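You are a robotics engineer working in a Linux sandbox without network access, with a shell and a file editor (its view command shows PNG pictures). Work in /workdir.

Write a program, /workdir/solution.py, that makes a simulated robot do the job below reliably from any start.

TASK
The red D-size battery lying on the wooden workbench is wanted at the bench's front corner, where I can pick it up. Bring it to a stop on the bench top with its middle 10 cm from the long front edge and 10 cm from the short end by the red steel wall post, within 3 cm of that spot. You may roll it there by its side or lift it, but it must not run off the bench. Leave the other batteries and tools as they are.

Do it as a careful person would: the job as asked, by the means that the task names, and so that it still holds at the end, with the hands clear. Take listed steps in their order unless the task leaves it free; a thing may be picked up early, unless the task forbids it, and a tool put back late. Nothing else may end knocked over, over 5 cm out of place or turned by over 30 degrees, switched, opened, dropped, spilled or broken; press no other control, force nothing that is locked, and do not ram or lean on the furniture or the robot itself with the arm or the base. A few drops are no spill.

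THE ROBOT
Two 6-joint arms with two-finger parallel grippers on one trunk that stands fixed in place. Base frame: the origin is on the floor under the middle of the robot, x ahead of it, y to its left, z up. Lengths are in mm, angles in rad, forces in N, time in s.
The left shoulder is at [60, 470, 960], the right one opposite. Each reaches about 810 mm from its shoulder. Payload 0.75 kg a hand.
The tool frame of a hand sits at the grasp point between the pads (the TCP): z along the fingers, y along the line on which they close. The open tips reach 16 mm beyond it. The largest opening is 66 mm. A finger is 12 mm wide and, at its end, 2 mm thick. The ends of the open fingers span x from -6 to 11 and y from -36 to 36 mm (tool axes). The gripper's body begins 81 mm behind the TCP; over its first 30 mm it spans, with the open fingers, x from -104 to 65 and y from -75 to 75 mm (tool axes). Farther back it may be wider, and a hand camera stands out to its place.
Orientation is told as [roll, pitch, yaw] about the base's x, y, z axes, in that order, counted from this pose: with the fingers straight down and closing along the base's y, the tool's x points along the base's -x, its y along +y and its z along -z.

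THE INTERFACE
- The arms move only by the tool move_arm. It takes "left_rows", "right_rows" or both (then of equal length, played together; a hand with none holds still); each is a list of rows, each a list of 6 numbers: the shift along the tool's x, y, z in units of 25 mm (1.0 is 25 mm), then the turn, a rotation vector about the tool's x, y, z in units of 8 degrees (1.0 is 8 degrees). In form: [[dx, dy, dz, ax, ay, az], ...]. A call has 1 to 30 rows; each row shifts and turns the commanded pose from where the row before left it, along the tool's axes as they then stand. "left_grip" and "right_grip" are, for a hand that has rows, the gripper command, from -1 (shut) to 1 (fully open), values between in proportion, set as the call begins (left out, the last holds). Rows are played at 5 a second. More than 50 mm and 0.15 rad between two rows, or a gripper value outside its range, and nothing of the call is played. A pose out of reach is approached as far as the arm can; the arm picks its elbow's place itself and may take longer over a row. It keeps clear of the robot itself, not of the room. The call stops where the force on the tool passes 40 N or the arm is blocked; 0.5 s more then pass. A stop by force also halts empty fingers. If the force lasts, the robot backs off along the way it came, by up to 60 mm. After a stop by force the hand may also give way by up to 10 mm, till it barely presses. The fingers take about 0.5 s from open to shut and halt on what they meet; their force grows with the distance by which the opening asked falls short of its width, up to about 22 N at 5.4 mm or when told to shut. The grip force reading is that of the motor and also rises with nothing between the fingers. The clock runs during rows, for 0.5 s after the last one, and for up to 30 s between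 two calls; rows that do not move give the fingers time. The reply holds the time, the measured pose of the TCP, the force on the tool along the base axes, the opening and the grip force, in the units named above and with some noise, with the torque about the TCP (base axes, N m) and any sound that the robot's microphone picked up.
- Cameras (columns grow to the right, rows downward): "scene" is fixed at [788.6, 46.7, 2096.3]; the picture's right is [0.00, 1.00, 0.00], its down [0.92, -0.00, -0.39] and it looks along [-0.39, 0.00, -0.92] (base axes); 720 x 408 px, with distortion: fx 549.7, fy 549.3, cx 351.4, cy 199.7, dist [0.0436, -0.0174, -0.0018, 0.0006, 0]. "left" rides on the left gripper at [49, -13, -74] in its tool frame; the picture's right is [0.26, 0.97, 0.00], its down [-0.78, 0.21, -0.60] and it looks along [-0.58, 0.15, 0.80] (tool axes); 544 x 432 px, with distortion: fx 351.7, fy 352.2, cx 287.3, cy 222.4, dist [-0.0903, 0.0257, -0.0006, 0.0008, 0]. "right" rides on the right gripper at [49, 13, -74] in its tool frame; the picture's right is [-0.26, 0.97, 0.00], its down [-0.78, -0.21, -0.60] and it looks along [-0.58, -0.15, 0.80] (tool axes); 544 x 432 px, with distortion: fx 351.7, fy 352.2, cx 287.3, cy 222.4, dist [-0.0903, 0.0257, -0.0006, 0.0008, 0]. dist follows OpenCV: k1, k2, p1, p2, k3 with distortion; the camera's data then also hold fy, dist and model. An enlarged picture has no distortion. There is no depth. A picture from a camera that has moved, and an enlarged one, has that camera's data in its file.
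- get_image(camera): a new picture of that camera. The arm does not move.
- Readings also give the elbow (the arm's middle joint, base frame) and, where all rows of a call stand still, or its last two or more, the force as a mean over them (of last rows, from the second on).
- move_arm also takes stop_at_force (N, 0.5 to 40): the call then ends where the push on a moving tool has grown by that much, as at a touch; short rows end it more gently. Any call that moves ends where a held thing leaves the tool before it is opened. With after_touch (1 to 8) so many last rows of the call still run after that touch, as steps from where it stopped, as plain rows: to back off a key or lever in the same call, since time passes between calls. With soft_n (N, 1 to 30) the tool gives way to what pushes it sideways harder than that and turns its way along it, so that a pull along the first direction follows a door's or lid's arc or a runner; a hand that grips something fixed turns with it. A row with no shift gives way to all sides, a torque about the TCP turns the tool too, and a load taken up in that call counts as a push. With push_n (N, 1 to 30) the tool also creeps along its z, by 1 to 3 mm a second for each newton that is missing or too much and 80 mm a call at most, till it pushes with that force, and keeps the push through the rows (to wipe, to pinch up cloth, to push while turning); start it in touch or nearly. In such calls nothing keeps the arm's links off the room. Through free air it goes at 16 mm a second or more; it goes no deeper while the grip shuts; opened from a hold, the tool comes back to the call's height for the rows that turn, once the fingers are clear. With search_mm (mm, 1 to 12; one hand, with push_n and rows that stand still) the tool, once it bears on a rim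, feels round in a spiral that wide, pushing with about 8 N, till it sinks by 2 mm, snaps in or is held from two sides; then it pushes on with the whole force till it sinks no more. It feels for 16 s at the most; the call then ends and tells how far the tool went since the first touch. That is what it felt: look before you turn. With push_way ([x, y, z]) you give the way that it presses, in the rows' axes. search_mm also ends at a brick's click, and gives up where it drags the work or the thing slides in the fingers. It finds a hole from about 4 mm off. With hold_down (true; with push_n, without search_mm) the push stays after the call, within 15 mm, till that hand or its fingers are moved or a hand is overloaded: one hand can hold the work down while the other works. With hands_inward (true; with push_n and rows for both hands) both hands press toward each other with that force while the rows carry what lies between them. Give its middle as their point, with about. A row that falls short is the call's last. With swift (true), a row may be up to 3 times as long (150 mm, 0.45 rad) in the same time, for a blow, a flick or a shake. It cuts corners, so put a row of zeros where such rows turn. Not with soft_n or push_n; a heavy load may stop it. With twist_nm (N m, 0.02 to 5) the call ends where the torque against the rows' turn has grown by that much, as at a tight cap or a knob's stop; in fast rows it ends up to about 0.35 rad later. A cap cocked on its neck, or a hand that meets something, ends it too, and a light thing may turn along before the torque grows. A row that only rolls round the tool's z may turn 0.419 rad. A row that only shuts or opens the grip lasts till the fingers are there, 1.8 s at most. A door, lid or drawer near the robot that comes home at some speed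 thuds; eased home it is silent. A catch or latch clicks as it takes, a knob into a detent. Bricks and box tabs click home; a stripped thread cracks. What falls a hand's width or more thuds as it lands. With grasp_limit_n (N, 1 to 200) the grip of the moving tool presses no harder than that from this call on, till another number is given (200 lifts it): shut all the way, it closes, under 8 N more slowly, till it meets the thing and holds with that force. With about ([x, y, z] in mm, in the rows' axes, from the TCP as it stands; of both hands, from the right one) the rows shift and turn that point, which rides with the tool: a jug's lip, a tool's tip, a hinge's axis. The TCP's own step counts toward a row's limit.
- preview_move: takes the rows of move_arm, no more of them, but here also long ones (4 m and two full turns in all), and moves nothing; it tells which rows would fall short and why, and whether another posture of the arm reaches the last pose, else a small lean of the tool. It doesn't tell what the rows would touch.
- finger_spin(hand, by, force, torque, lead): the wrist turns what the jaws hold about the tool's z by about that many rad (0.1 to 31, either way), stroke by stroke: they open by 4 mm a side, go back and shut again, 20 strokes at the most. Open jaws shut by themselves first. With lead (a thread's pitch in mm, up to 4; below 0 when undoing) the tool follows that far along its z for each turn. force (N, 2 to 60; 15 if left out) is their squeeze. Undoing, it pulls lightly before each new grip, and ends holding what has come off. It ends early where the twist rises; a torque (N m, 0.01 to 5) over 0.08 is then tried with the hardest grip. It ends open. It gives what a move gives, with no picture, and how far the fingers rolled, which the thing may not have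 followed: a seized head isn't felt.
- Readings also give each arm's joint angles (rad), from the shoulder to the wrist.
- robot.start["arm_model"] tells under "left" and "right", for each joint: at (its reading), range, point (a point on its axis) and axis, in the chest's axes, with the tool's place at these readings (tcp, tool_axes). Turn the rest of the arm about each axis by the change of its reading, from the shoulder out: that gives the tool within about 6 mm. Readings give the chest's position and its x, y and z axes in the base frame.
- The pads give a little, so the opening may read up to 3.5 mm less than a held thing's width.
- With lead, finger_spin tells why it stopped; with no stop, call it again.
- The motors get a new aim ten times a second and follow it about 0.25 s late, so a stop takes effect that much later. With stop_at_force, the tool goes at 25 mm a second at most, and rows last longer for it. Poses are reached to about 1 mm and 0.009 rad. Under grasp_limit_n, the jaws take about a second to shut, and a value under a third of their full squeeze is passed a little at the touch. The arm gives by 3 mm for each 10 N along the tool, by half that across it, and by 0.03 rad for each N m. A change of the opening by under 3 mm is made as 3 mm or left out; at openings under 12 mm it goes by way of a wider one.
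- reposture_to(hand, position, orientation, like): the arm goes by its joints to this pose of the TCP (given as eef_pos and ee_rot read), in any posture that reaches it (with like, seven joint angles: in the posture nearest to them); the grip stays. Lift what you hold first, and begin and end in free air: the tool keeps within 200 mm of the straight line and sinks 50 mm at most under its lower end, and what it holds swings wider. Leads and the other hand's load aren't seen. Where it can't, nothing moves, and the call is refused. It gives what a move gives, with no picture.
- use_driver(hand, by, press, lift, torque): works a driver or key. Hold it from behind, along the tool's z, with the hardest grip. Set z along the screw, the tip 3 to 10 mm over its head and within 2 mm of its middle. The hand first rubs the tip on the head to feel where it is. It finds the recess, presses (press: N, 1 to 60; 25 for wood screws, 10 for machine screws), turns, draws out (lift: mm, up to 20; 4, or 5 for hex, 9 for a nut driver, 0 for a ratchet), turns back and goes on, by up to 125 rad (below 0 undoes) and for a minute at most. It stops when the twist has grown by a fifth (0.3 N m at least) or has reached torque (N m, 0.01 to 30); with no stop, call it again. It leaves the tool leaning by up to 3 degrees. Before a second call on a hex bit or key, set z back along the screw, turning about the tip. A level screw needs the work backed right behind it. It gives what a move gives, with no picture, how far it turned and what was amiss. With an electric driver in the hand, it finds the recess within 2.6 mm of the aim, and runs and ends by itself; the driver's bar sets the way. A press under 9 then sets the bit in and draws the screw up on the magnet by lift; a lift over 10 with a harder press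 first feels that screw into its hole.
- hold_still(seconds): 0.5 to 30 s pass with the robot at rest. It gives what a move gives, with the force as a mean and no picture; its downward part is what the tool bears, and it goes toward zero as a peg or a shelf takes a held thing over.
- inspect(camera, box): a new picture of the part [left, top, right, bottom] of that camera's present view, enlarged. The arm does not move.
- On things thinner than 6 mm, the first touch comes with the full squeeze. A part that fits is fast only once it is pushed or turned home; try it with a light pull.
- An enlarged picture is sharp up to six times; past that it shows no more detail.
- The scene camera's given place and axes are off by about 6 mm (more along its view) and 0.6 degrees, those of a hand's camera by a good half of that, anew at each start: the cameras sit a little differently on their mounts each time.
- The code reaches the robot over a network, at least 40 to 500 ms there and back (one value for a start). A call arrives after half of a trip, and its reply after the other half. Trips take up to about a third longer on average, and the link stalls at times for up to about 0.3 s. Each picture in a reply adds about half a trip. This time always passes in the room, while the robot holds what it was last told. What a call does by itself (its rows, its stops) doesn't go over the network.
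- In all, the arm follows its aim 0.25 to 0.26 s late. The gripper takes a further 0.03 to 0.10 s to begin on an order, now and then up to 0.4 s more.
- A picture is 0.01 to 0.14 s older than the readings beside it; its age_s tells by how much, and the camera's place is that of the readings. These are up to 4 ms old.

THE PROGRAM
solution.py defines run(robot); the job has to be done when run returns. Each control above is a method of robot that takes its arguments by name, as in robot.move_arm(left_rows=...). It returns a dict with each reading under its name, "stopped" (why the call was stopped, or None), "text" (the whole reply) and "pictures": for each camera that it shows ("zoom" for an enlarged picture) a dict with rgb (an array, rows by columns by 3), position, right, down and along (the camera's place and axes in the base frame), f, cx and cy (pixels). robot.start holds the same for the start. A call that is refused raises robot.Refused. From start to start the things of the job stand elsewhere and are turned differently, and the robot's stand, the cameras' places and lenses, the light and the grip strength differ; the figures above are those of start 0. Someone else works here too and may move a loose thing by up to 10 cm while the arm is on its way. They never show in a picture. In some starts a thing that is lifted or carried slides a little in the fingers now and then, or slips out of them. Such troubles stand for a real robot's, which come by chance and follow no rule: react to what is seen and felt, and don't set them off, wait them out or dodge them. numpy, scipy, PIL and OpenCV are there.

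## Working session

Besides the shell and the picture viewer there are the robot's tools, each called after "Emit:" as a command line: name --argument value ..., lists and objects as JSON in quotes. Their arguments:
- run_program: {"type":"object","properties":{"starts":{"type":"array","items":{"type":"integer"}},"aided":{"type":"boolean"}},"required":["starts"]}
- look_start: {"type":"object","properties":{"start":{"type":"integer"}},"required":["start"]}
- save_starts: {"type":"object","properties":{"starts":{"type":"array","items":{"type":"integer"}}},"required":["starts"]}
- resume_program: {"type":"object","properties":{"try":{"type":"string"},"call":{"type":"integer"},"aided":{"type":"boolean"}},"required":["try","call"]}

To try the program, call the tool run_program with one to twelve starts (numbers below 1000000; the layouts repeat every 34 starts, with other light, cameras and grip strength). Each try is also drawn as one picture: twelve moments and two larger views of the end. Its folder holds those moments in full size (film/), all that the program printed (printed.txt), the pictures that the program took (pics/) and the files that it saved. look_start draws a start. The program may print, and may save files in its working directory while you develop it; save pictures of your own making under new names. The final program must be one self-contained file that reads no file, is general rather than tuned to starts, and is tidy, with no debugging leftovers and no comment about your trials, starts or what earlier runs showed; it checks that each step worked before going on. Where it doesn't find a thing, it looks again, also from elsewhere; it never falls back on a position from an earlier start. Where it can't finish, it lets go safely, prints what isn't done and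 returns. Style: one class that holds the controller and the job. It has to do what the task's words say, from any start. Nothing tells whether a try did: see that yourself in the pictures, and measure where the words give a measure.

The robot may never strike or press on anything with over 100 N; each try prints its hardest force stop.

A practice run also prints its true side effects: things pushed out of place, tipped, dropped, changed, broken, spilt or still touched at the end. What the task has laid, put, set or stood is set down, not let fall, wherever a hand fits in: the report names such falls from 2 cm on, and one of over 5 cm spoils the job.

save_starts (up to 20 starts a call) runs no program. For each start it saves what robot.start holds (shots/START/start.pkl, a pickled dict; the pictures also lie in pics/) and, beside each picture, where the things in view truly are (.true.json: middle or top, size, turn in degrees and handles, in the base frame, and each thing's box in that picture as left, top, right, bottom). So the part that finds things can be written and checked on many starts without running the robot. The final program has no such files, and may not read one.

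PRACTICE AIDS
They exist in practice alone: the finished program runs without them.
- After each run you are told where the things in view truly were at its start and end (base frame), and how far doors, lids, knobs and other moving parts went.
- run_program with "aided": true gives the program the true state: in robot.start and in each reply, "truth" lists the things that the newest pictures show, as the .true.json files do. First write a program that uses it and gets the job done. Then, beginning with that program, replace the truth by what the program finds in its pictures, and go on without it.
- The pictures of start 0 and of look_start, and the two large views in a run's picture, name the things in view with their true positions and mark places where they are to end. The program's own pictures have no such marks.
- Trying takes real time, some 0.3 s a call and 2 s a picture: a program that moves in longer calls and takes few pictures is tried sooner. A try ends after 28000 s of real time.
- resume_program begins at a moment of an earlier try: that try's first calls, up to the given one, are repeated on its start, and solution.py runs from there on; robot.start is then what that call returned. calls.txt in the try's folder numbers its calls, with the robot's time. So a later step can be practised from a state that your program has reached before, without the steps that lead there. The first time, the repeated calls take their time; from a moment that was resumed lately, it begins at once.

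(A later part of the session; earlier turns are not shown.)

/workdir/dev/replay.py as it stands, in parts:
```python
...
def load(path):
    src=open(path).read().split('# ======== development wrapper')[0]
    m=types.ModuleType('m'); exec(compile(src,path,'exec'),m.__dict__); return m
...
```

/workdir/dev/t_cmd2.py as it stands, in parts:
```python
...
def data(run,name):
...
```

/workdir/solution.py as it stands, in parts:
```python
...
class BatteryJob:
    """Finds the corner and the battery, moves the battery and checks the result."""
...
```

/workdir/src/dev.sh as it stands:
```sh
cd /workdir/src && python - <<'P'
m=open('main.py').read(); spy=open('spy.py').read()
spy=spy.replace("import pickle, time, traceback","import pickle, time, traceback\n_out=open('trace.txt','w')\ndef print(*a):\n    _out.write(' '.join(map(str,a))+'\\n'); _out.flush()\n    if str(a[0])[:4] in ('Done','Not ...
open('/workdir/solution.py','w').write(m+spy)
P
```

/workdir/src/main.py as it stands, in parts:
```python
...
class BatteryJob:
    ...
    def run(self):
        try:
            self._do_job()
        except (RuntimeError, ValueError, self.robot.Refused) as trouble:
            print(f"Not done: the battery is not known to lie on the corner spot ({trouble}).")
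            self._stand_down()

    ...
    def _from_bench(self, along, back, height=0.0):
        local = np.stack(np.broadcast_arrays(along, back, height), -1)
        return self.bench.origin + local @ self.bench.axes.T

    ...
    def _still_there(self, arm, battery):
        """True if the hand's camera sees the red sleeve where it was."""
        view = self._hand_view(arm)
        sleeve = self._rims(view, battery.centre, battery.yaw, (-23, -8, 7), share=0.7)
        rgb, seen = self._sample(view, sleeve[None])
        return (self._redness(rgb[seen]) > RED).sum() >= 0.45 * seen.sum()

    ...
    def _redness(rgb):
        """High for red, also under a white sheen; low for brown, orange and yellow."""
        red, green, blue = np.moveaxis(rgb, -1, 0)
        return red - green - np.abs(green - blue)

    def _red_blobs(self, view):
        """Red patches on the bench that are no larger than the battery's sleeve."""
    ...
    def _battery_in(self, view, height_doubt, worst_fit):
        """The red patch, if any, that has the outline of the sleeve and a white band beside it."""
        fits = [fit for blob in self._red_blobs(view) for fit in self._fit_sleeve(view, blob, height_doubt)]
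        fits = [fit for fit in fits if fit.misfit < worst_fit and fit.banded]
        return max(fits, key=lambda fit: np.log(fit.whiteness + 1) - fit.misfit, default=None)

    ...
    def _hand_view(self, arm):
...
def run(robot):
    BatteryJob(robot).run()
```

Emit:
run_program --starts '[125,126,127,128,129,130,131,132,133,134,135]'

```text
start 125: the program ran to its end; ended at 126 s after 61 calls; force stops 0; side effects: none; picture: runs/026_start125/film.png
truly, at the start (base frame, mm): d-size battery middle [328.0, 331.0, 946.0], turned 10.0 degrees; main bench top top [1150.0, 500.0, 930.0], turned -90.0 degrees; battery tester minus contact middle [403.0, 448.0, 957.0], slid to -0.0 (shut 0.0, open 8.0); battery tester middle [442.0, 470.0, 948.0], turned 0.0 degrees; battery tester test button middle [494.0, 500.0, 967.0], slid to -0.0 (shut 0.0, open 4.0); d-size battery middle [342.0, 646.0, 950.0], turned 0.0 degrees; battery tray middle [380.0, 678.0, 937.0], turned -90.0 degrees; d-size battery middle [342.0, 701.0, 950.0], turned 0.0 degrees; d-size battery middle [417.0, 701.0, 950.0], turned 0.0 degrees; left nail middle [660.0, 520.0, 1001.0], slid to 0.0 (shut 0.0, open 26.0); middle nail middle [730.0, 520.0, 1001.0], slid to 0.0 (shut 0.0, open 26.0); flat battery tub middle [382.0, 835.0, 955.0], turned -90.0 degrees; nailing block middle [730.0, 520.0, 962.0], turned 0.0 degrees
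truly, at the end (base frame, mm): d-size battery middle [374.0, 202.0, 946.0], turned -2.0 degrees; main bench top top [1150.0, 500.0, 930.0], turned -90.0 degrees; battery tester minus contact middle [403.0, 448.0, 957.0], slid to -0.0 (shut 0.0, open 8.0); battery tester middle [442.0, 470.0, 948.0], turned 0.0 degrees; battery tester test button middle [494.0, 500.0, 967.0], slid to -0.0 (shut 0.0, open 4.0); d-size battery middle [342.0, 646.0, 950.0], turned 0.0 degrees
truly, parts that move: battery tester minus contact slides from 0 (shut) to 8 (open) mm: -0 at the start, -0 to -0 on the way, -0 at the end; battery tester test button slides from 0 (shut) to 4 (open) mm: -0 at the start, -0 to -0 on the way, -0 at the end; left nail slides from 0 (shut) to 26 (open) mm: 0 at the start, 0 to 0 on the way, 0 at the end; middle nail slides from 0 (shut) to 26 (open) mm: 0 at the start, 0 to 0 on the way, 0 at the end; right nail slides from 0 (shut) to 26 (open) mm: 0 at the start, 0 to 0 on the way, 0 at the end
Done: the battery rests 1 mm from the spot; the hands are clear.

start 126: the program ran to its end; ended at 140 s after 61 calls; force stops 0; side effects: none; picture: runs/026_start126/film.png
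truly, at the start (base frame, mm): d-size battery middle [454.0, 26.0, 946.0], turned -113.0 degrees; battery tester minus contact middle [552.0, 82.0, 957.0], slid to -0.0 (shut 0.0, open 8.0); battery tester middle [595.0, 70.0, 948.0], turned -45.0 degrees; battery tester test button middle [653.0, 55.0, 967.0], slid to -0.0 (shut 0.0, open 4.0); d-size battery middle [649.0, 265.0, 950.0], turned -45.0 degrees
truly, at the end (base frame, mm): d-size battery middle [373.0, -85.0, 946.0], turned -112.0 degrees; main bench top top [1131.0, -424.0, 930.0], turned -135.0 degrees
truly, parts that move: battery tester minus contact slides from 0 (shut) to 8 (open) mm: -0 at the start, -0 to -0 on the way, -0 at the end; battery tester test button slides from 0 (shut) to 4 (open) mm: -0 at the start, -0 to -0 on the way, -0 at the end; left nail slides from 0 (shut) to 26 (open) mm: 0 at the start, 0 to 0 on the way, 0 at the end
Done: the battery rests 1 mm from the spot; the hands are clear.

start 127: the program ran to its end; ended at 223 s after 96 calls; force stops 0; side effects: none; picture: runs/026_start127/film.png
truly, at the start (base frame, mm): d-size battery middle [553.0, 19.0, 946.0], turned 128.0 degrees
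truly, at the end (base frame, mm): d-size battery middle [409.0, -53.0, 946.0], turned 126.0 degrees; main bench top top [1167.0, -389.0, 930.0], turned -135.0 degrees
truly, parts that move: battery tester minus contact slides from 0 (shut) to 8 (open) mm: -0 at the start, -0 to -0 on the way, -0 at the end; battery tester test button slides from 0 (shut) to 4 (open) mm: -0 at the start, -0 to -0 on the way, -0 at the end; left nail slides from 0 (shut) to 26 (open) mm: 0 at the start, 0 to 0 on the way, 0 at the end; middle nail slides from 0 (shut) to 26 (open) mm: 0 at the start, 0 to 0 on the way, 0 at the end; right nail slides from 0 (shut) to 26 (open) mm: 0 at the start, 0 to 0 on the way, 0 at the end
Done: the battery rests 1 mm from the spot; the hands are clear.

start 128: the program ran to its end; ended at 236 s after 93 calls; force stops 0; side effects: none; picture: runs/026_start128/film.png
truly, at the start (base frame, mm): d-size battery middle [535.0, 82.0, 946.0], turned 9.0 degrees; battery tester minus contact middle [599.0, 34.0, 957.0], slid to -0.0 (shut 0.0, open 8.0); battery tester middle [642.0, 23.0, 948.0], turned -45.0 degrees
truly, at the end (base frame, mm): d-size battery middle [411.0, -123.0, 946.0], turned 41.0 degrees; main bench top top [1167.0, -460.0, 930.0], turned -135.0 degrees
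truly, parts that move: battery tester minus contact slides from 0 (shut) to 8 (open) mm: -0 at the start, -0 to -0 on the way, -0 at the end; battery tester test button slides from 0 (shut) to 4 (open) mm: -0 at the start, -0 to -0 on the way, -0 at the end; left nail slides from 0 (shut) to 26 (open) mm: 0 at the start, 0 to 0 on the way, 0 at the end; middle nail slides from 0 (shut) to 26 (open) mm: 0 at the start, 0 to 0 on the way, 0 at the end
Done: the battery rests 3 mm from the spot; the hands are clear.

start 129: the program ran to its end; ended at 929 s after 338 calls; force stops 0; side effects: none; picture: runs/026_start129/film.png
truly, at the start (base frame, mm): d-size battery middle [420.0, 23.0, 946.0], turned 75.0 degrees; battery tester minus contact middle [599.0, 60.0, 957.0], slid to -0.0 (shut 0.0, open 8.0); battery tester middle [642.0, 48.0, 948.0], turned -45.0 degrees; battery tester test button middle [700.0, 33.0, 967.0], slid to -0.0 (shut 0.0, open 4.0)
truly, at the end (base frame, mm): d-size battery middle [466.0, 91.0, 947.0], turned 70.0 degrees
truly, parts that move: battery tester minus contact slides from 0 (shut) to 8 (open) mm: -0 at the start, -0 to -0 on the way, -0 at the end; battery tester test button slides from 0 (shut) to 4 (open) mm: -0 at the start, -0 to -0 on the way, -0 at the end; left nail slides from 0 (shut) to 26 (open) mm: 0 at the start, 0 to 0 on the way, 0 at the end
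Not done: the battery is not known to lie on the corner spot (repeated attempts did not bring it there).

start 130: the program ran to its end; ended at 151 s after 72 calls; force stops 0; side effects: none; picture: runs/026_start130/film.png
truly, at the start (base frame, mm): d-size battery middle [481.0, -11.0, 946.0], turned 24.0 degrees; battery tester minus contact middle [572.0, -38.0, 957.0], slid to -0.0 (shut 0.0, open 8.0); battery tester middle [614.0, -50.0, 948.0], turned -45.0 degrees; d-size battery middle [668.0, 145.0, 950.0], turned -45.0 degrees; battery tester test button middle [672.0, -66.0, 967.0], slid to -0.0 (shut 0.0, open 4.0)
truly, at the end (base frame, mm): d-size battery middle [405.0, -118.0, 946.0], turned 24.0 degrees; main bench top top [1167.0, -459.0, 930.0], turned -135.0 degrees
truly, parts that move: battery tester minus contact slides from 0 (shut) to 8 (open) mm: -0 at the start, -0 to -0 on the way, -0 at the end; battery tester test button slides from 0 (shut) to 4 (open) mm: -0 at the start, -0 to -0 on the way, -0 at the end; left nail slides from 0 (shut) to 26 (open) mm: 0 at the start, 0 to 0 on the way, 0 at the end
Done: the battery rests 3 mm from the spot; the hands are clear.

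start 131: the program ran to its end; ended at 136 s after 60 calls; force stops 0; side effects: none; picture: runs/026_start131/film.png
truly, at the start (base frame, mm): d-size battery middle [512.0, 8.0, 946.0], turned 176.0 degrees; battery tester minus contact middle [616.0, 18.0, 957.0], slid to -0.0 (shut 0.0, open 8.0); battery tester middle [658.0, 6.0, 948.0], turned -45.0 degrees
truly, at the end (base frame, mm): d-size battery middle [443.0, -157.0, 946.0], turned -180.0 degrees
truly, parts that move: battery tester minus contact slides from 0 (shut) to 8 (open) mm: -0 at the start, -0 to -0 on the way, -0 at the end; battery tester test button slides from 0 (shut) to 4 (open) mm: -0 at the start, -0 to -0 on the way, -0 at the end; left nail slides from 0 (shut) to 26 (open) mm: 0 at the start, 0 to 0 on the way, 0 at the end; middle nail slides from 0 (shut) to 26 (open) mm: 0 at the start, 0 to 0 on the way, 0 at the end
Done: the battery rests 0 mm from the spot; the hands are clear.

start 132: the program ran to its end; ended at 161 s after 80 calls; force stops 0; side effects: none; picture: runs/026_start132/film.png
truly, at the start (base frame, mm): d-size battery middle [506.0, -58.0, 946.0], turned 153.0 degrees; main bench top top [1131.0, -424.0, 930.0], turned -135.0 degrees; battery tester minus contact middle [626.0, 7.0, 957.0], slid to -0.0 (shut 0.0, open 8.0); battery tester middle [669.0, -4.0, 948.0], turned -45.0 degrees
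truly, at the end (base frame, mm): d-size battery middle [374.0, -87.0, 946.0], turned 161.0 degrees
truly, parts that move: battery tester minus contact slides from 0 (shut) to 8 (open) mm: -0 at the start, -0 to -0 on the way, -0 at the end; battery tester test button slides from 0 (shut) to 4 (open) mm: -0 at the start, -0 to -0 on the way, -0 at the end; left nail slides from 0 (shut) to 26 (open) mm: 0 at the start, 0 to 0 on the way, 0 at the end; middle nail slides from 0 (shut) to 26 (open) mm: 0 at the start, 0 to 0 on the way, 0 at the end; right nail slides from 0 (shut) to 26 (open) mm: 0 at the start, 0 to 0 on the way, 0 at the end
Done: the battery rests 1 mm from the spot; the hands are clear.

start 133: the program ran to its end; ended at 120 s after 59 calls; force stops 0; side effects: none; picture: runs/026_start133/film.png
truly, at the start (base frame, mm): d-size battery middle [370.0, 271.0, 946.0], turned 24.0 degrees; battery tester minus contact middle [431.0, 347.0, 957.0], slid to -0.0 (shut 0.0, open 8.0); battery tester middle [470.0, 369.0, 948.0], turned 0.0 degrees; d-size battery middle [370.0, 545.0, 950.0], turned 0.0 degrees; battery tester test button middle [522.0, 399.0, 967.0], slid to -0.0 (shut 0.0, open 4.0); battery tray middle [408.0, 577.0, 937.0], turned -90.0 degrees; d-size battery middle [370.0, 600.0, 950.0], turned 0.0 degrees; d-size battery middle [445.0, 600.0, 950.0], turned 0.0 degrees; left nail middle [660.0, 520.0, 1001.0], slid to 0.0 (shut 0.0, open 26.0); flat battery tub middle [410.0, 734.0, 955.0], turned -90.0 degrees; middle nail middle [730.0, 520.0, 1001.0], slid to 0.0 (shut 0.0, open 26.0); nailing block middle [730.0, 520.0, 962.0], turned 0.0 degrees
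truly, at the end (base frame, mm): d-size battery middle [370.0, 200.0, 946.0], turned 24.0 degrees; battery tester minus contact middle [431.0, 347.0, 957.0], slid to -0.0 (shut 0.0, open 8.0); d-size battery middle [370.0, 545.0, 950.0], turned 0.0 degrees; battery tester middle [470.0, 369.0, 948.0], turned 0.0 degrees; battery tester test button middle [522.0, 399.0, 967.0], slid to -0.0 (shut 0.0, open 4.0); d-size battery middle [370.0, 600.0, 950.0], turned 0.0 degrees; battery tray middle [408.0, 577.0, 937.0], turned -90.0 degrees; d-size battery middle [445.0, 600.0, 950.0], turned 0.0 degrees
truly, parts that move: battery tester minus contact slides from 0 (shut) to 8 (open) mm: -0 at the start, -0 to -0 on the way, -0 at the end; battery tester test button slides from 0 (shut) to 4 (open) mm: -0 at the start, -0 to -0 on the way, -0 at the end; left nail slides from 0 (shut) to 26 (open) mm: 0 at the start, 0 to 0 on the way, 0 at the end; middle nail slides from 0 (shut) to 26 (open) mm: 0 at the start, 0 to 0 on the way, 0 at the end
Done: the battery rests 2 mm from the spot; the hands are clear.

start 134: the program ran to its end; ended at 136 s after 58 calls; force stops 0; side effects: none; picture: runs/026_start134/film.png
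truly, at the start (base frame, mm): d-size battery middle [320.0, 278.0, 946.0], turned 92.0 degrees; battery tester minus contact middle [385.0, 448.0, 957.0], slid to -0.0 (shut 0.0, open 8.0); battery tester middle [424.0, 470.0, 948.0], turned 0.0 degrees; battery tester test button middle [476.0, 500.0, 967.0], slid to -0.0 (shut 0.0, open 4.0); d-size battery middle [324.0, 646.0, 950.0], turned 0.0 degrees; d-size battery middle [324.0, 701.0, 950.0], turned 0.0 degrees; battery tray middle [362.0, 678.0, 937.0], turned -90.0 degrees; d-size battery middle [399.0, 701.0, 950.0], turned 0.0 degrees; left nail middle [660.0, 520.0, 1001.0], slid to 0.0 (shut 0.0, open 26.0)
truly, at the end (base frame, mm): d-size battery middle [376.0, 201.0, 946.0], turned 92.0 degrees; battery tester minus contact middle [385.0, 448.0, 957.0], slid to -0.0 (shut 0.0, open 8.0); battery tester middle [424.0, 470.0, 948.0], turned 0.0 degrees; battery tester test button middle [476.0, 500.0, 967.0], slid to -0.0 (shut 0.0, open 4.0); d-size battery middle [324.0, 646.0, 950.0], turned 0.0 degrees
truly, parts that move: battery tester minus contact slides from 0 (shut) to 8 (open) mm: -0 at the start, -0 to -0 on the way, -0 at the end; battery tester test button slides from 0 (shut) to 4 (open) mm: -0 at the start, -0 to -0 on the way, -0 at the end; left nail slides from 0 (shut) to 26 (open) mm: 0 at the start, 0 to 0 on the way, 0 at the end
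Done: the battery rests 4 mm from the spot; the hands are clear.

start 135: the program ran to its end; ended at 195 s after 82 calls; force stops 0; side effects: none; picture: runs/026_start135/film.png
truly, at the start (base frame, mm): d-size battery middle [508.0, 91.0, 946.0], turned -94.0 degrees; battery tester middle [592.0, -2.0, 948.0], turned -45.0 degrees; battery tester test button middle [650.0, -18.0, 967.0], slid to -0.0 (shut 0.0, open 4.0)
truly, at the end (base frame, mm): d-size battery middle [372.0, -88.0, 946.0], turned -79.0 degrees
truly, parts that move: battery tester test button slides from 0 (shut) to 4 (open) mm: -0 at the start, -0 to -0 on the way, -0 at the end; battery tester minus contact slides from 0 (shut) to 8 (open) mm: -0 at the start, -0 to -0 on the way, -0 at the end; left nail slides from 0 (shut) to 26 (open) mm: 0 at the start, 0 to 0 on the way, 0 at the end; middle nail slides from 0 (shut) to 26 (open) mm: 0 at the start, 0 to 0 on the way, 0 at the end
Done: the battery rests 2 mm from the spot; the hands are clear.
```

View /workdir/runs/026_start129/film.png

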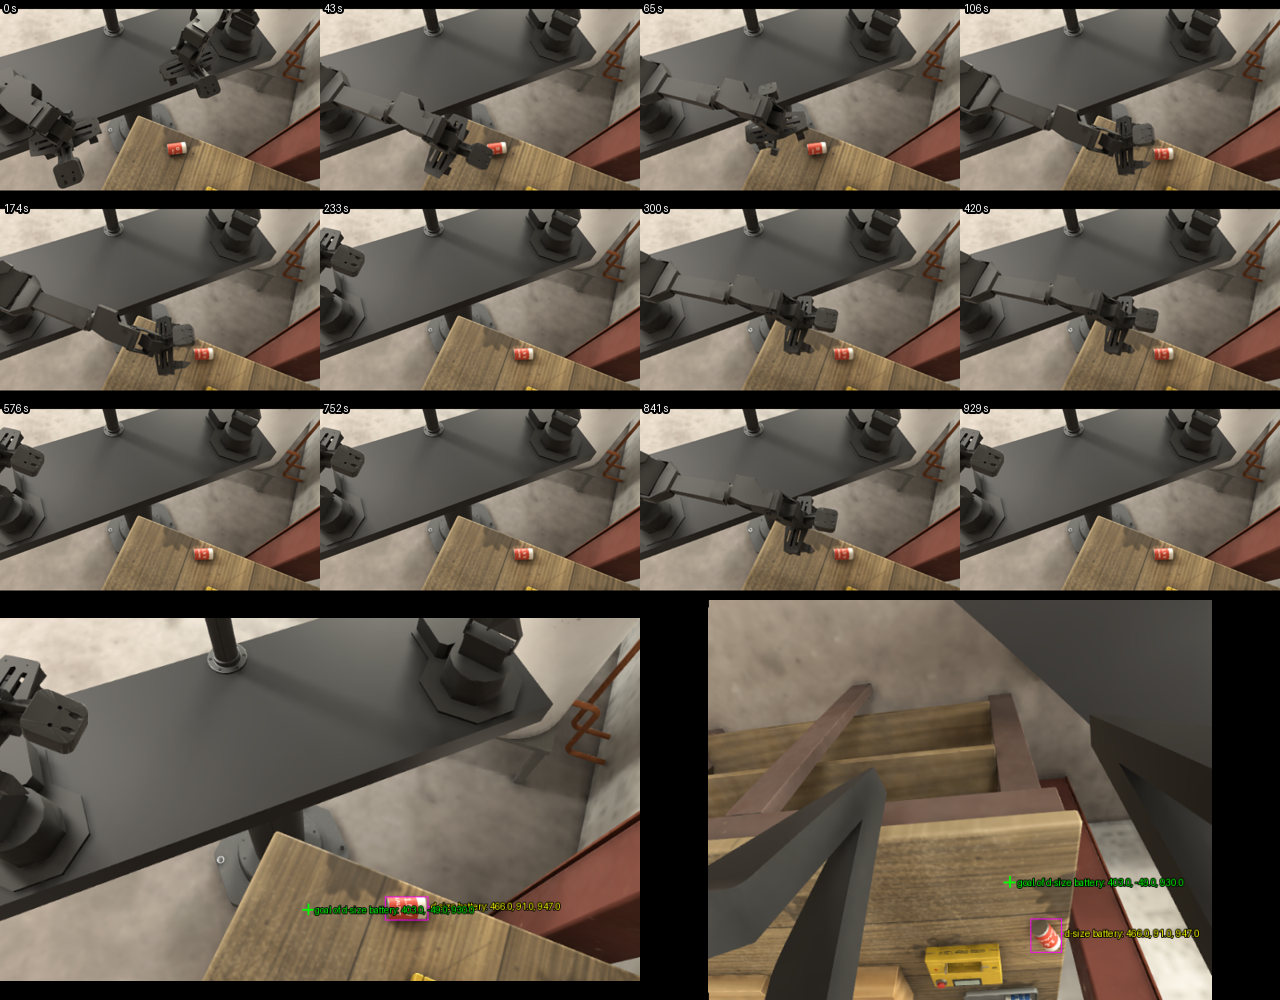

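```bash
cd /workdir; ls runs/026_start129/pics | grep png | tr '\n' ' '; head -100 runs/026_start129/calls.txt | tr '\n' ';'; cat dev/replay.py
```

```text
000_left.png 000_right.png 000_scene.png 004_scene.png 005_zoom.png 010_right.png 013_right.png 016_right.png 019_right.png 021_right.png 024_right.png 027_right.png 030_right.png 033_right.png 036_right.png 039_right.png 041_right.png 044_right.png 047_right.png 050_right.png 053_right.png 055_right.png 058_right.png 060_right.png 063_right.png 065_right.png 068_right.png 070_right.png 073_right.png 075_right.png 078_right.png 080_right.png 083_right.png 085_right.png 088_right.png 090_right.png 093_right.png 095_right.png 098_right.png 100_right.png 103_right.png 105_right.png 109_scene.png 110_zoom.png 114_right.png 117_right.png 119_right.png 121_right.png 123_right.png 126_right.png 128_right.png 130_right.png 133_right.png 135_right.png 137_right.png 140_right.png 142_right.png 144_right.png 147_right.png 149_right.png 151_right.png 153_right.png 156_right.png 158_right.png 160_right.png 162_right.png 165_right.png 167_right.png 169_right.png 171_right.png 174_right.png 176_right.png 179_scene.png 180_zoom.png 184_right.png 186_right.png 189_right.png 191_right.png 193_right.png 195_right.png 198_right.png 200_right.png 202_right.png 204_right.png 206_right.png 209_right.png 211_right.png 213_right.png 215_right.png 217_right.png 220_right.png 222_right.png 224_right.png 226_right.png 228_right.png 231_right.png 233_right.png 235_right.png 237_right.png 239_right.png 241_right.png 244_right.png 246_right.png 249_scene.png 250_zoom.png 254_right.png 256_right.png 258_right.png 260_right.png 263_right.png 265_right.png 267_right.png 269_right.png 271_right.png 273_right.png 276_right.png 278_right.png 280_right.png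 282_right.png 284_right.png 286_right.png 288_right.png 291_right.png 293_right.png 295_right.png 297_right.png 299_right.png 301_right.png 304_right.png 306_right.png 308_right.png 310_right.png 312_right.png 314_right.png 317_scene.png 318_zoom.png 322_right.png 324_right.png 326_right.png 328_right.png 330_right.png 332_right.png 335_right.png 337_right.png 339_right.png 341_right.png 343_right.png 345_right.png 347_right.png 349_right.png 352_right.png 354_right.png 356_right.png 358_right.png 360_right.png 362_right.png 364_right.png 366_right.png 369_right.png 371_right.png 373_right.png 375_right.png 377_right.png 379_right.png 381_right.png 384_scene.png 385_zoom.png 1 6.4 s move_arm;2 11.1 s move_arm;3 11.3 s get_image;4 11.7 s inspect;5 13.6 s move_arm;6 20.2 s move_arm;7 24.5 s move_arm;8 24.7 s get_image;9 29.9 s move_arm;10 30.1 s get_image;11 35.9 s move_arm;12 36.0 s get_image;13 42.5 s move_arm;14 42.7 s get_image;15 45.3 s move_arm;16 45.5 s get_image;17 47.6 s move_arm;18 47.8 s get_image;19 53.2 s move_arm;20 53.4 s get_image;21 59.1 s move_arm;22 59.3 s get_image;23 64.7 s move_arm;24 64.9 s get_image;25 74.8 s move_arm;26 74.9 s get_image;27 80.0 s move_arm;28 80.2 s get_image;29 83.5 s move_arm;30 83.7 s get_image;31 88.9 s move_arm;32 89.0 s get_image;33 94.9 s move_arm;34 95.0 s get_image;35 100.2 s move_arm;36 100.4 s get_image;37 106.3 s move_arm;38 106.5 s get_image;39 111.7 s move_arm;40 111.9 s get_image;41 117.5 s move_arm;42 117.7 s get_image;43 122.6 s move_arm;44 122.8 s get_image;45 128.7 s move_arm;46 128.8 s get_image;47 134.0 s move_arm;48 134.2 s get_image;49 140.1 s move_arm;50 140.2 s get_image;51 145.4 s move_arm;52 145.6 s get_image;53 151.2 s move_arm;54 151.4 s get_image;55 156.4 s move_arm;56 156.6 s get_image;57 162.4 s move_arm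;58 162.6 s get_image;59 167.8 s move_arm;60 168.0 s get_image;61 173.9 s move_arm;62 174.1 s get_image;63 179.2 s move_arm;64 179.4 s get_image;65 185.2 s move_arm;66 185.4 s get_image;67 190.6 s move_arm;68 190.7 s get_image;69 196.5 s move_arm;70 196.7 s get_image;71 201.9 s move_arm;72 202.0 s get_image;73 207.8 s move_arm;74 208.0 s get_image;75 213.0 s move_arm;76 213.2 s get_image;77 219.0 s move_arm;78 219.2 s get_image;79 224.4 s move_arm;80 224.5 s get_image;81 231.5 s move_arm;82 232.8 s move_arm;83 232.9 s get_image;84 233.2 s inspect;85 235.0 s move_arm;86 241.6 s move_arm;87 242.9 s move_arm;88 243.1 s get_image;89 248.6 s move_arm;90 248.8 s get_image;91 254.0 s move_arm;92 254.2 s get_image;93 259.5 s move_arm;94 259.7 s get_image;95 261.4 s move_arm;96 261.6 s get_image;97 266.6 s move_arm;98 266.8 s get_image;99 272.5 s move_arm;100 272.7 s get_image;"""Replay a logged try through the code that made it, stopping at a call."""
import pickle, sys, types, numpy as np
np.set_printoptions(suppress=True, linewidth=220, precision=2)
class Stop(Exception): pass
class Fake:
    class Refused(Exception): pass
    def __init__(s, log, stop): s.log=log; s.start=log[0][2]; s.i=0; s.stop=stop
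    def __getattr__(s,n):
        def f(**kw):
            s.i+=1
            if s.i>s.stop or s.i>=len(s.log): raise Stop
            assert s.log[s.i][0]==n,(s.i,n,s.log[s.i][0])
            return s.log[s.i][2]
        return f
def load(path):
    src=open(path).read().split('# ======== development wrapper')[0]
    m=types.ModuleType('m'); exec(compile(src,path,'exec'),m.__dict__); return m
def replay(run, stop, code=None):
    log=pickle.load(open(f'/workdir/runs/{run}/log.pkl','rb'))
    m=load(code or f'/workdir/runs/{run}/solution.py')
    job=m.BatteryJob(Fake(log,stop))
    try: job.run()
    except Stop: pass
    return job,m,log
```

```bash
cd /workdir; sh src/dev.sh; cat >> solution.py <<'P'

_dj=BatteryJob._survey
def _sv(self):
    raise RuntimeError('cut short')
BatteryJob._survey=_sv
P
```

```text
(no output)
```

Emit:
run_program --starts '[129]' --aided true

```text
start 129: the program ran to its end; ended at 126 s after 56 calls; force stops 0; side effects: none; picture: runs/027_start129/film.png
truly, at the start (base frame, mm): d-size battery middle [420.0, 23.0, 946.0], turned 75.0 degrees; battery tester minus contact middle [599.0, 60.0, 957.0], slid to -0.0 (shut 0.0, open 8.0); battery tester middle [642.0, 48.0, 948.0], turned -45.0 degrees; battery tester test button middle [700.0, 33.0, 967.0], slid to -0.0 (shut 0.0, open 4.0)
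truly, at the end (base frame, mm): d-size battery middle [405.0, -49.0, 946.0], turned 75.0 degrees
truly, parts that move: battery tester minus contact slides from 0 (shut) to 8 (open) mm: -0 at the start, -0 to -0 on the way, -0 at the end; battery tester test button slides from 0 (shut) to 4 (open) mm: -0 at the start, -0 to -0 on the way, -0 at the end; left nail slides from 0 (shut) to 26 (open) mm: 0 at the start, 0 to 0 on the way, 0 at the end
Not done: the battery is not known to lie on the corner spot (cut short).
```

```bash
cd /workdir; cp src/main.py solution.py; md5sum solution.py runs/026_start129/solution.py; cat runs/026_start129/pics/036_right.json; echo; python - <<'P'
import json,glob,numpy as np
np.set_printoptions(suppress=True,precision=2,linewidth=200)
for f in sorted(glob.glob('runs/026_start129/pics/*_right.json'))[9:62]:
    d=json.load(open(f)); print(f[-14:],np.array(d['position']),np.array(d['along']),np.array(d['right']))
P
```

```text
9923c19e763c7b590ac625d5edd62c6f  solution.py
9923c19e763c7b590ac625d5edd62c6f  runs/026_start129/solution.py
{"position": [341.9, -67.7, 1094.9], "right": [-0.6652, 0.7443, 0.0585], "down": [0.4592, 0.346, 0.8182], "along": [0.5888, 0.5712, -0.5719], "f": 351.7, "cx": 287.3, "cy": 222.4, "fy": 352.2, "dist": [-0.0903, 0.0257, -0.0006, 0.0008, 0], "model": "radial", "age_s": 0.037}
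033_right.json [ 428.1  -97.5 1122.5] [-0.46  0.36 -0.82] [-0.4  -0.9  -0.17]
036_right.json [ 341.9  -67.7 1094.9] [ 0.59  0.57 -0.57] [-0.67  0.74  0.06]
039_right.json [ 381.   -77.6 1040.3] [ 0.36  0.83 -0.42] [-0.89  0.44  0.11]
041_right.json [ 406.4  -41.9 1016.3] [ 0.45  0.87 -0.18] [-0.87  0.48  0.15]
044_right.json [ 356.5  -42.9 1081.9] [ 0.64  0.64 -0.42] [-0.68  0.73  0.09]
047_right.json [ 404.4  -42.6 1016.4] [ 0.46  0.87 -0.17] [-0.86  0.49  0.15]
050_right.json [ 353.7  -45.5 1082.5] [ 0.64  0.65 -0.42] [-0.68  0.73  0.1 ]
053_right.json [ 405.9  -42.7 1019.2] [ 0.45  0.87 -0.17] [-0.87  0.48  0.15]
055_right.json [ 354.   -45.8 1081.3] [ 0.64  0.65 -0.42] [-0.68  0.73  0.1 ]
058_right.json [ 404.3  -40.4 1019.4] [ 0.46  0.87 -0.18] [-0.86  0.49  0.15]
060_right.json [ 355.5  -44.9 1079.5] [ 0.64  0.64 -0.42] [-0.68  0.73  0.09]
063_right.json [ 405.7  -42.4 1020.8] [ 0.45  0.87 -0.17] [-0.86  0.48  0.16]
065_right.json [ 355.9  -45.8 1079.8] [ 0.64  0.64 -0.42] [-0.67  0.73  0.09]
068_right.json [ 404.3  -42.8 1020. ] [ 0.45  0.88 -0.18] [-0.87  0.47  0.15]
070_right.json [ 354.5  -45.6 1080.9] [ 0.64  0.64 -0.42] [-0.68  0.73  0.09]
073_right.json [ 402.7  -40.8 1018.7] [ 0.47  0.87 -0.18] [-0.85  0.49  0.16]
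075_right.json [ 354.7  -45.5 1081.4] [ 0.64  0.65 -0.42] [-0.68  0.73  0.09]
078_right.json [ 406.   -42.7 1019.5] [ 0.45  0.88 -0.17] [-0.87  0.47  0.16]
080_right.json [ 355.1  -45.8 1080.3] [ 0.64  0.65 -0.41] [-0.68  0.73  0.09]
083_right.json [ 405.5  -43.4 1018.8] [ 0.45  0.88 -0.18] [-0.86  0.48  0.16]
085_right.json [ 353.8  -45.1 1082.2] [ 0.64  0.64 -0.42] [-0.68  0.73  0.09]
088_right.json [ 403.7  -42.3 1017.7] [ 0.46  0.87 -0.18] [-0.86  0.48  0.16]
090_right.json [ 355.5  -46.7 1081. ] [ 0.64  0.65 -0.42] [-0.68  0.73  0.09]
093_right.json [ 405.5  -42.2 1019.1] [ 0.45  0.88 -0.18] [-0.87  0.48  0.15]
095_right.json [ 355.1  -44.1 1082.7] [ 0.64  0.65 -0.41] [-0.67  0.73  0.09]
098_right.json [ 403.8  -42.8 1018.2] [ 0.47  0.87 -0.18] [-0.86  0.49  0.15]
100_right.json [ 353.4  -45.2 1081.1] [ 0.64  0.65 -0.42] [-0.68  0.73  0.1 ]
103_right.json [ 407.   -43.2 1019.4] [ 0.45  0.88 -0.18] [-0.87  0.47  0.16]
105_right.json [ 353.9  -45.5 1081.7] [ 0.64  0.65 -0.41] [-0.68  0.73  0.09]
114_right.json [ 353.9  -45.9 1083. ] [ 0.64  0.65 -0.41] [-0.67  0.73  0.09]
117_right.json [ 405.5  -41.6 1017.9] [ 0.45  0.87 -0.17] [-0.86  0.48  0.15]
119_right.json [ 355.9  -46.2 1081.7] [ 0.64  0.65 -0.41] [-0.68  0.73  0.09]
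121_right.json [ 404.4  -42.1 1017.5] [ 0.46  0.87 -0.18] [-0.86  0.49  0.15]
123_right.json [ 405.9  -40.9 1017.5] [ 0.46  0.87 -0.18] [-0.86  0.48  0.15]
126_right.json [ 356.7  -43.2 1083.4] [ 0.64  0.65 -0.41] [-0.68  0.73  0.1 ]
128_right.json [ 403.3  -40.6 1018.1] [ 0.47  0.86 -0.18] [-0.86  0.5   0.15]
130_right.json [ 355.7  -46.5 1081. ] [ 0.64  0.65 -0.41] [-0.67  0.73  0.1 ]
133_right.json [ 406.2  -43.  1019.3] [ 0.45  0.88 -0.18] [-0.87  0.47  0.15]
135_right.json [ 353.8  -46.3 1080.5] [ 0.64  0.64 -0.42] [-0.67  0.73  0.1 ]
137_right.json [ 405.9  -42.3 1019.2] [ 0.45  0.88 -0.18] [-0.87  0.47  0.16]
140_right.json [ 353.8  -45.5 1081.2] [ 0.64  0.64 -0.41] [-0.67  0.73  0.09]
142_right.json [ 405.7  -42.2 1018.9] [ 0.45  0.87 -0.17] [-0.86  0.48  0.15]
144_right.json [ 355.3  -45.8 1081.9] [ 0.64  0.64 -0.42] [-0.68  0.73  0.09]
147_right.json [ 403.7  -42.2 1014.2] [ 0.46  0.87 -0.18] [-0.86  0.49  0.15]
149_right.json [ 356.   -45.3 1084.8] [ 0.64  0.65 -0.42] [-0.68  0.73  0.09]
151_right.json [ 401.   -40.8 1018.4] [ 0.48  0.86 -0.17] [-0.85  0.51  0.15]
153_right.json [ 356.3  -47.  1081.7] [ 0.64  0.65 -0.42] [-0.68  0.73  0.1 ]
156_right.json [ 403.7  -40.7 1018.5] [ 0.47  0.86 -0.17] [-0.86  0.5   0.15]
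158_right.json [ 354.3  -45.8 1082. ] [ 0.64  0.65 -0.42] [-0.68  0.73  0.09]
160_right.json [ 406.2  -43.8 1019.7] [ 0.44  0.88 -0.18] [-0.87  0.47  0.16]
162_right.json [ 354.2  -45.7 1080.4] [ 0.64  0.65 -0.41] [-0.68  0.73  0.09]
165_right.json [ 406.1  -42.3 1017.5] [ 0.45  0.87 -0.18] [-0.86  0.48  0.16]
167_right.json [ 354.8  -46.6 1081.2] [ 0.64  0.65 -0.41] [-0.68  0.73  0.09]
```

Emit:
save_starts --starts '[129]'

```text
shots/129: start.pkl, pics/000_scene.true.json, pics/000_right.true.json, pics/000_left.true.json
```

```bash
cd /workdir; python - <<'P'
import cv2,numpy as np
ims=[cv2.imread(f'runs/026_start129/pics/{n}_right.png') for n in ('036','039','041','044','047','121')]
cv2.imwrite('dev/a.png',np.vstack([np.hstack(ims[:3]),np.hstack(ims[3:])]))
P
```

```text
(no output)
```

View /workdir/dev/a.png

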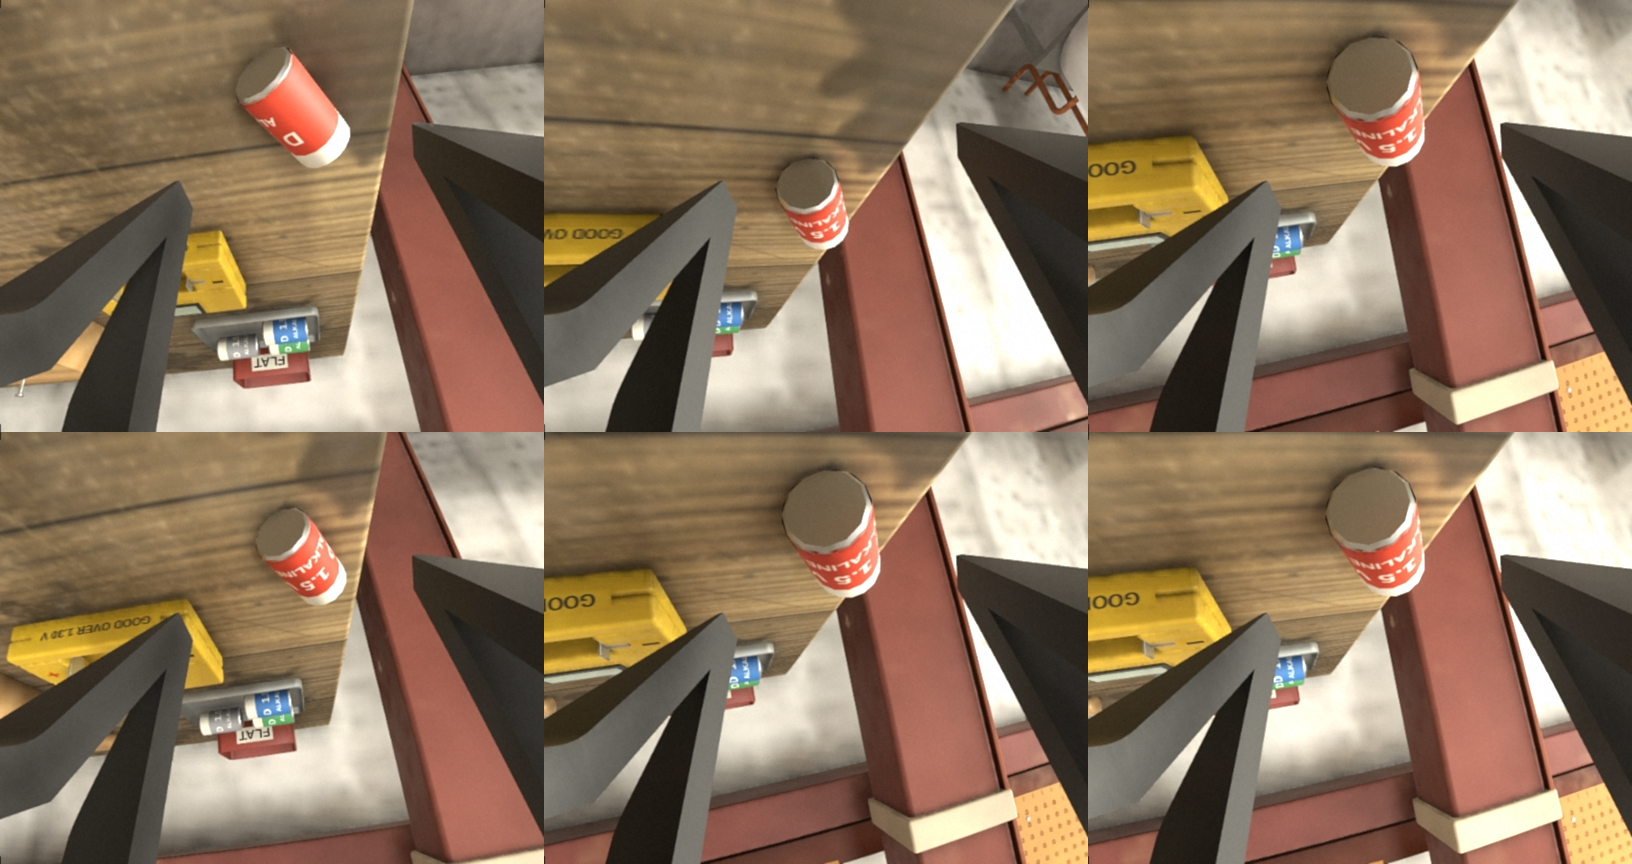

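```bash
cd /workdir; cat > dev/picplay.py <<'P'
"""Feed the saved pictures of an unaided try to the program; poses come from the pictures' camera data."""
import sys,json,glob,pickle,types,numpy as np,cv2
from scipy.spatial.transform import Rotation as Ro
np.set_printoptions(suppress=True,precision=1,linewidth=200)
FD=np.diag([-1.,1,-1])
class Stop(Exception): pass
def load(path):
    m=types.ModuleType('m'); exec(compile(open(path).read(),path,'exec'),m.__dict__); return m
def pic(f):
    d=json.load(open(f)); d['rgb']=cv2.imread(f[:-5]+'.png')[:,:,::-1].copy(); return d
class Fake:
    class Refused(Exception): pass
    def __init__(s,run,start,stop):
        s.start=pickle.load(open(f'/workdir/shots/{start}/start.pkl','rb')); s.state=dict(s.start); s.state['stopped']=None
        s.files=[f for f in sorted(glob.glob(f'/workdir/runs/{run}/pics/*.json')) if '/000_' not in f]; s.stop=stop; s.mount={}
        for a in ('left','right'):
            p=s.start['pictures'][a]; T=Ro.from_euler('xyz',s.start[a+'_ee_rot']).as_matrix()@FD
            s.mount[a]=((np.array(p['position'])-s.start[a+'_eef_pos'])@T,np.array([p[k] for k in('right','down','along')])@T)
    def set(s,f):
        a=f.split('_')[-1][:-5]; d=json.load(open(f)); e,A=s.mount[a]
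        T=Ro.from_matrix(np.array([d[k] for k in('right','down','along')]).T@A).as_matrix()
        s.state=dict(s.state); s.state[a+'_eef_pos']=np.array(d['position'])-T@e; s.state[a+'_ee_rot']=Ro.from_matrix(T@FD).as_euler('xyz'); return s.state
    def move_arm(s,**k):
        a='left' if 'left_rows' in k else 'right'
        f=[f for f in s.files if f.endswith(a+'.json')]
        return s.set(f[0]) if f else s.state
    def hold_still(s,**k): return s.state
    def get_image(s,camera,**k):
        f=s.files[0]
        if int(f.split('/')[-1][:3])>=s.stop: raise Stop
        s.files.pop(0); return {'pictures':{f.split('_')[-1][:-5]:pic(f)}}
    inspect=get_image
def play(run,start,stop,code='/workdir/src/main.py'):
    m=load(code); J=m.BatteryJob(Fake(run,start,stop))
    try: J.run()
    except Stop: pass
    return J,m
def view_of(J,run,name):
    f=f'/workdir/runs/{run}/pics/{name}.json'; J.state=J.robot.set(f); J.robot.files=[f]; J.robot.stop=9999
    return J._hand_view(J.arms[name.endswith('right')])
P
cd dev; python - <<'P'
from picplay import *
J,m=play('026_start129',129,36); print(J.bench.origin, J._from_bench(100,100))
out=[]
for n in ('036','039','041','044','047','050','121'):
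    v=view_of(J,'026_start129',n+'_right'); b=J._battery_in(v,1.0,0.9)
    r=J._redness(cv2.GaussianBlur(v.rgb,(0,0),0.7))
    print(n,'blobs',[x.centre for x in J._red_blobs(v)],None if b is None else (b.centre,round(np.degrees(b.yaw)%360),round(b.misfit,2)),'still',J._still_there(J.arms[1],m.Record(centre=np.array([466,91,946.5]),yaw=np.radians(70))) if not J.robot.files.append(f'/workdir/runs/026_start129/pics/{n}_right.json') else 0,'post',np.percentile(r[250:330,360:400],[10,50,90]),'max',r.max())
    out.append(cv2.applyColorMap(np.clip(r*1.6,0,255).astype('u1'),cv2.COLORMAP_JET)*(r>m.RED)[...,None])
cv2.imwrite('a.png',np.hstack(out[1:4]))
P
```

```text
[266.9 -50.3 929.1] [408.3 -48.4 929.1]
036 blobs [array([420.7,  25.4, 945.6])] (array([421.4,  26.4, 945.9]), 75, np.float64(0.38)) still False post [-9.9 -7.6 16.6] max 136.65636
039 blobs [array([472.9, 112. , 945.6]), array([945.7, 519.3, 945.6])] (array([467.6,  96.5, 944.8]), 70, np.float64(0.49)) still True post [ 0.7 42.4 46.8] max 133.8464
041 blobs [] None still True post [47.5 49.4 50.9] max 133.2065
044 blobs [array([468.1,  99.2, 945.6])] (array([466.7,  94.8, 945.5]), 70, np.float64(0.42)) still True post [-10.1  -8.4  16.8] max 134.83072
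047 blobs [] None still True post [47.1 48.9 50.5] max 133.05026
050 blobs [array([467.8,  99.4, 945.6])] (array([466.5,  94.9, 945.5]), 70, np.float64(0.43)) still True post [-9.7 -8.1 16.2] max 134.88907
121 blobs [array([474.6, 113.4, 945.6])] (array([468.6,  97.2, 944.6]), 70, np.float64(0.55)) still True post [51.8 53.6 55.4] max 134.81152
```

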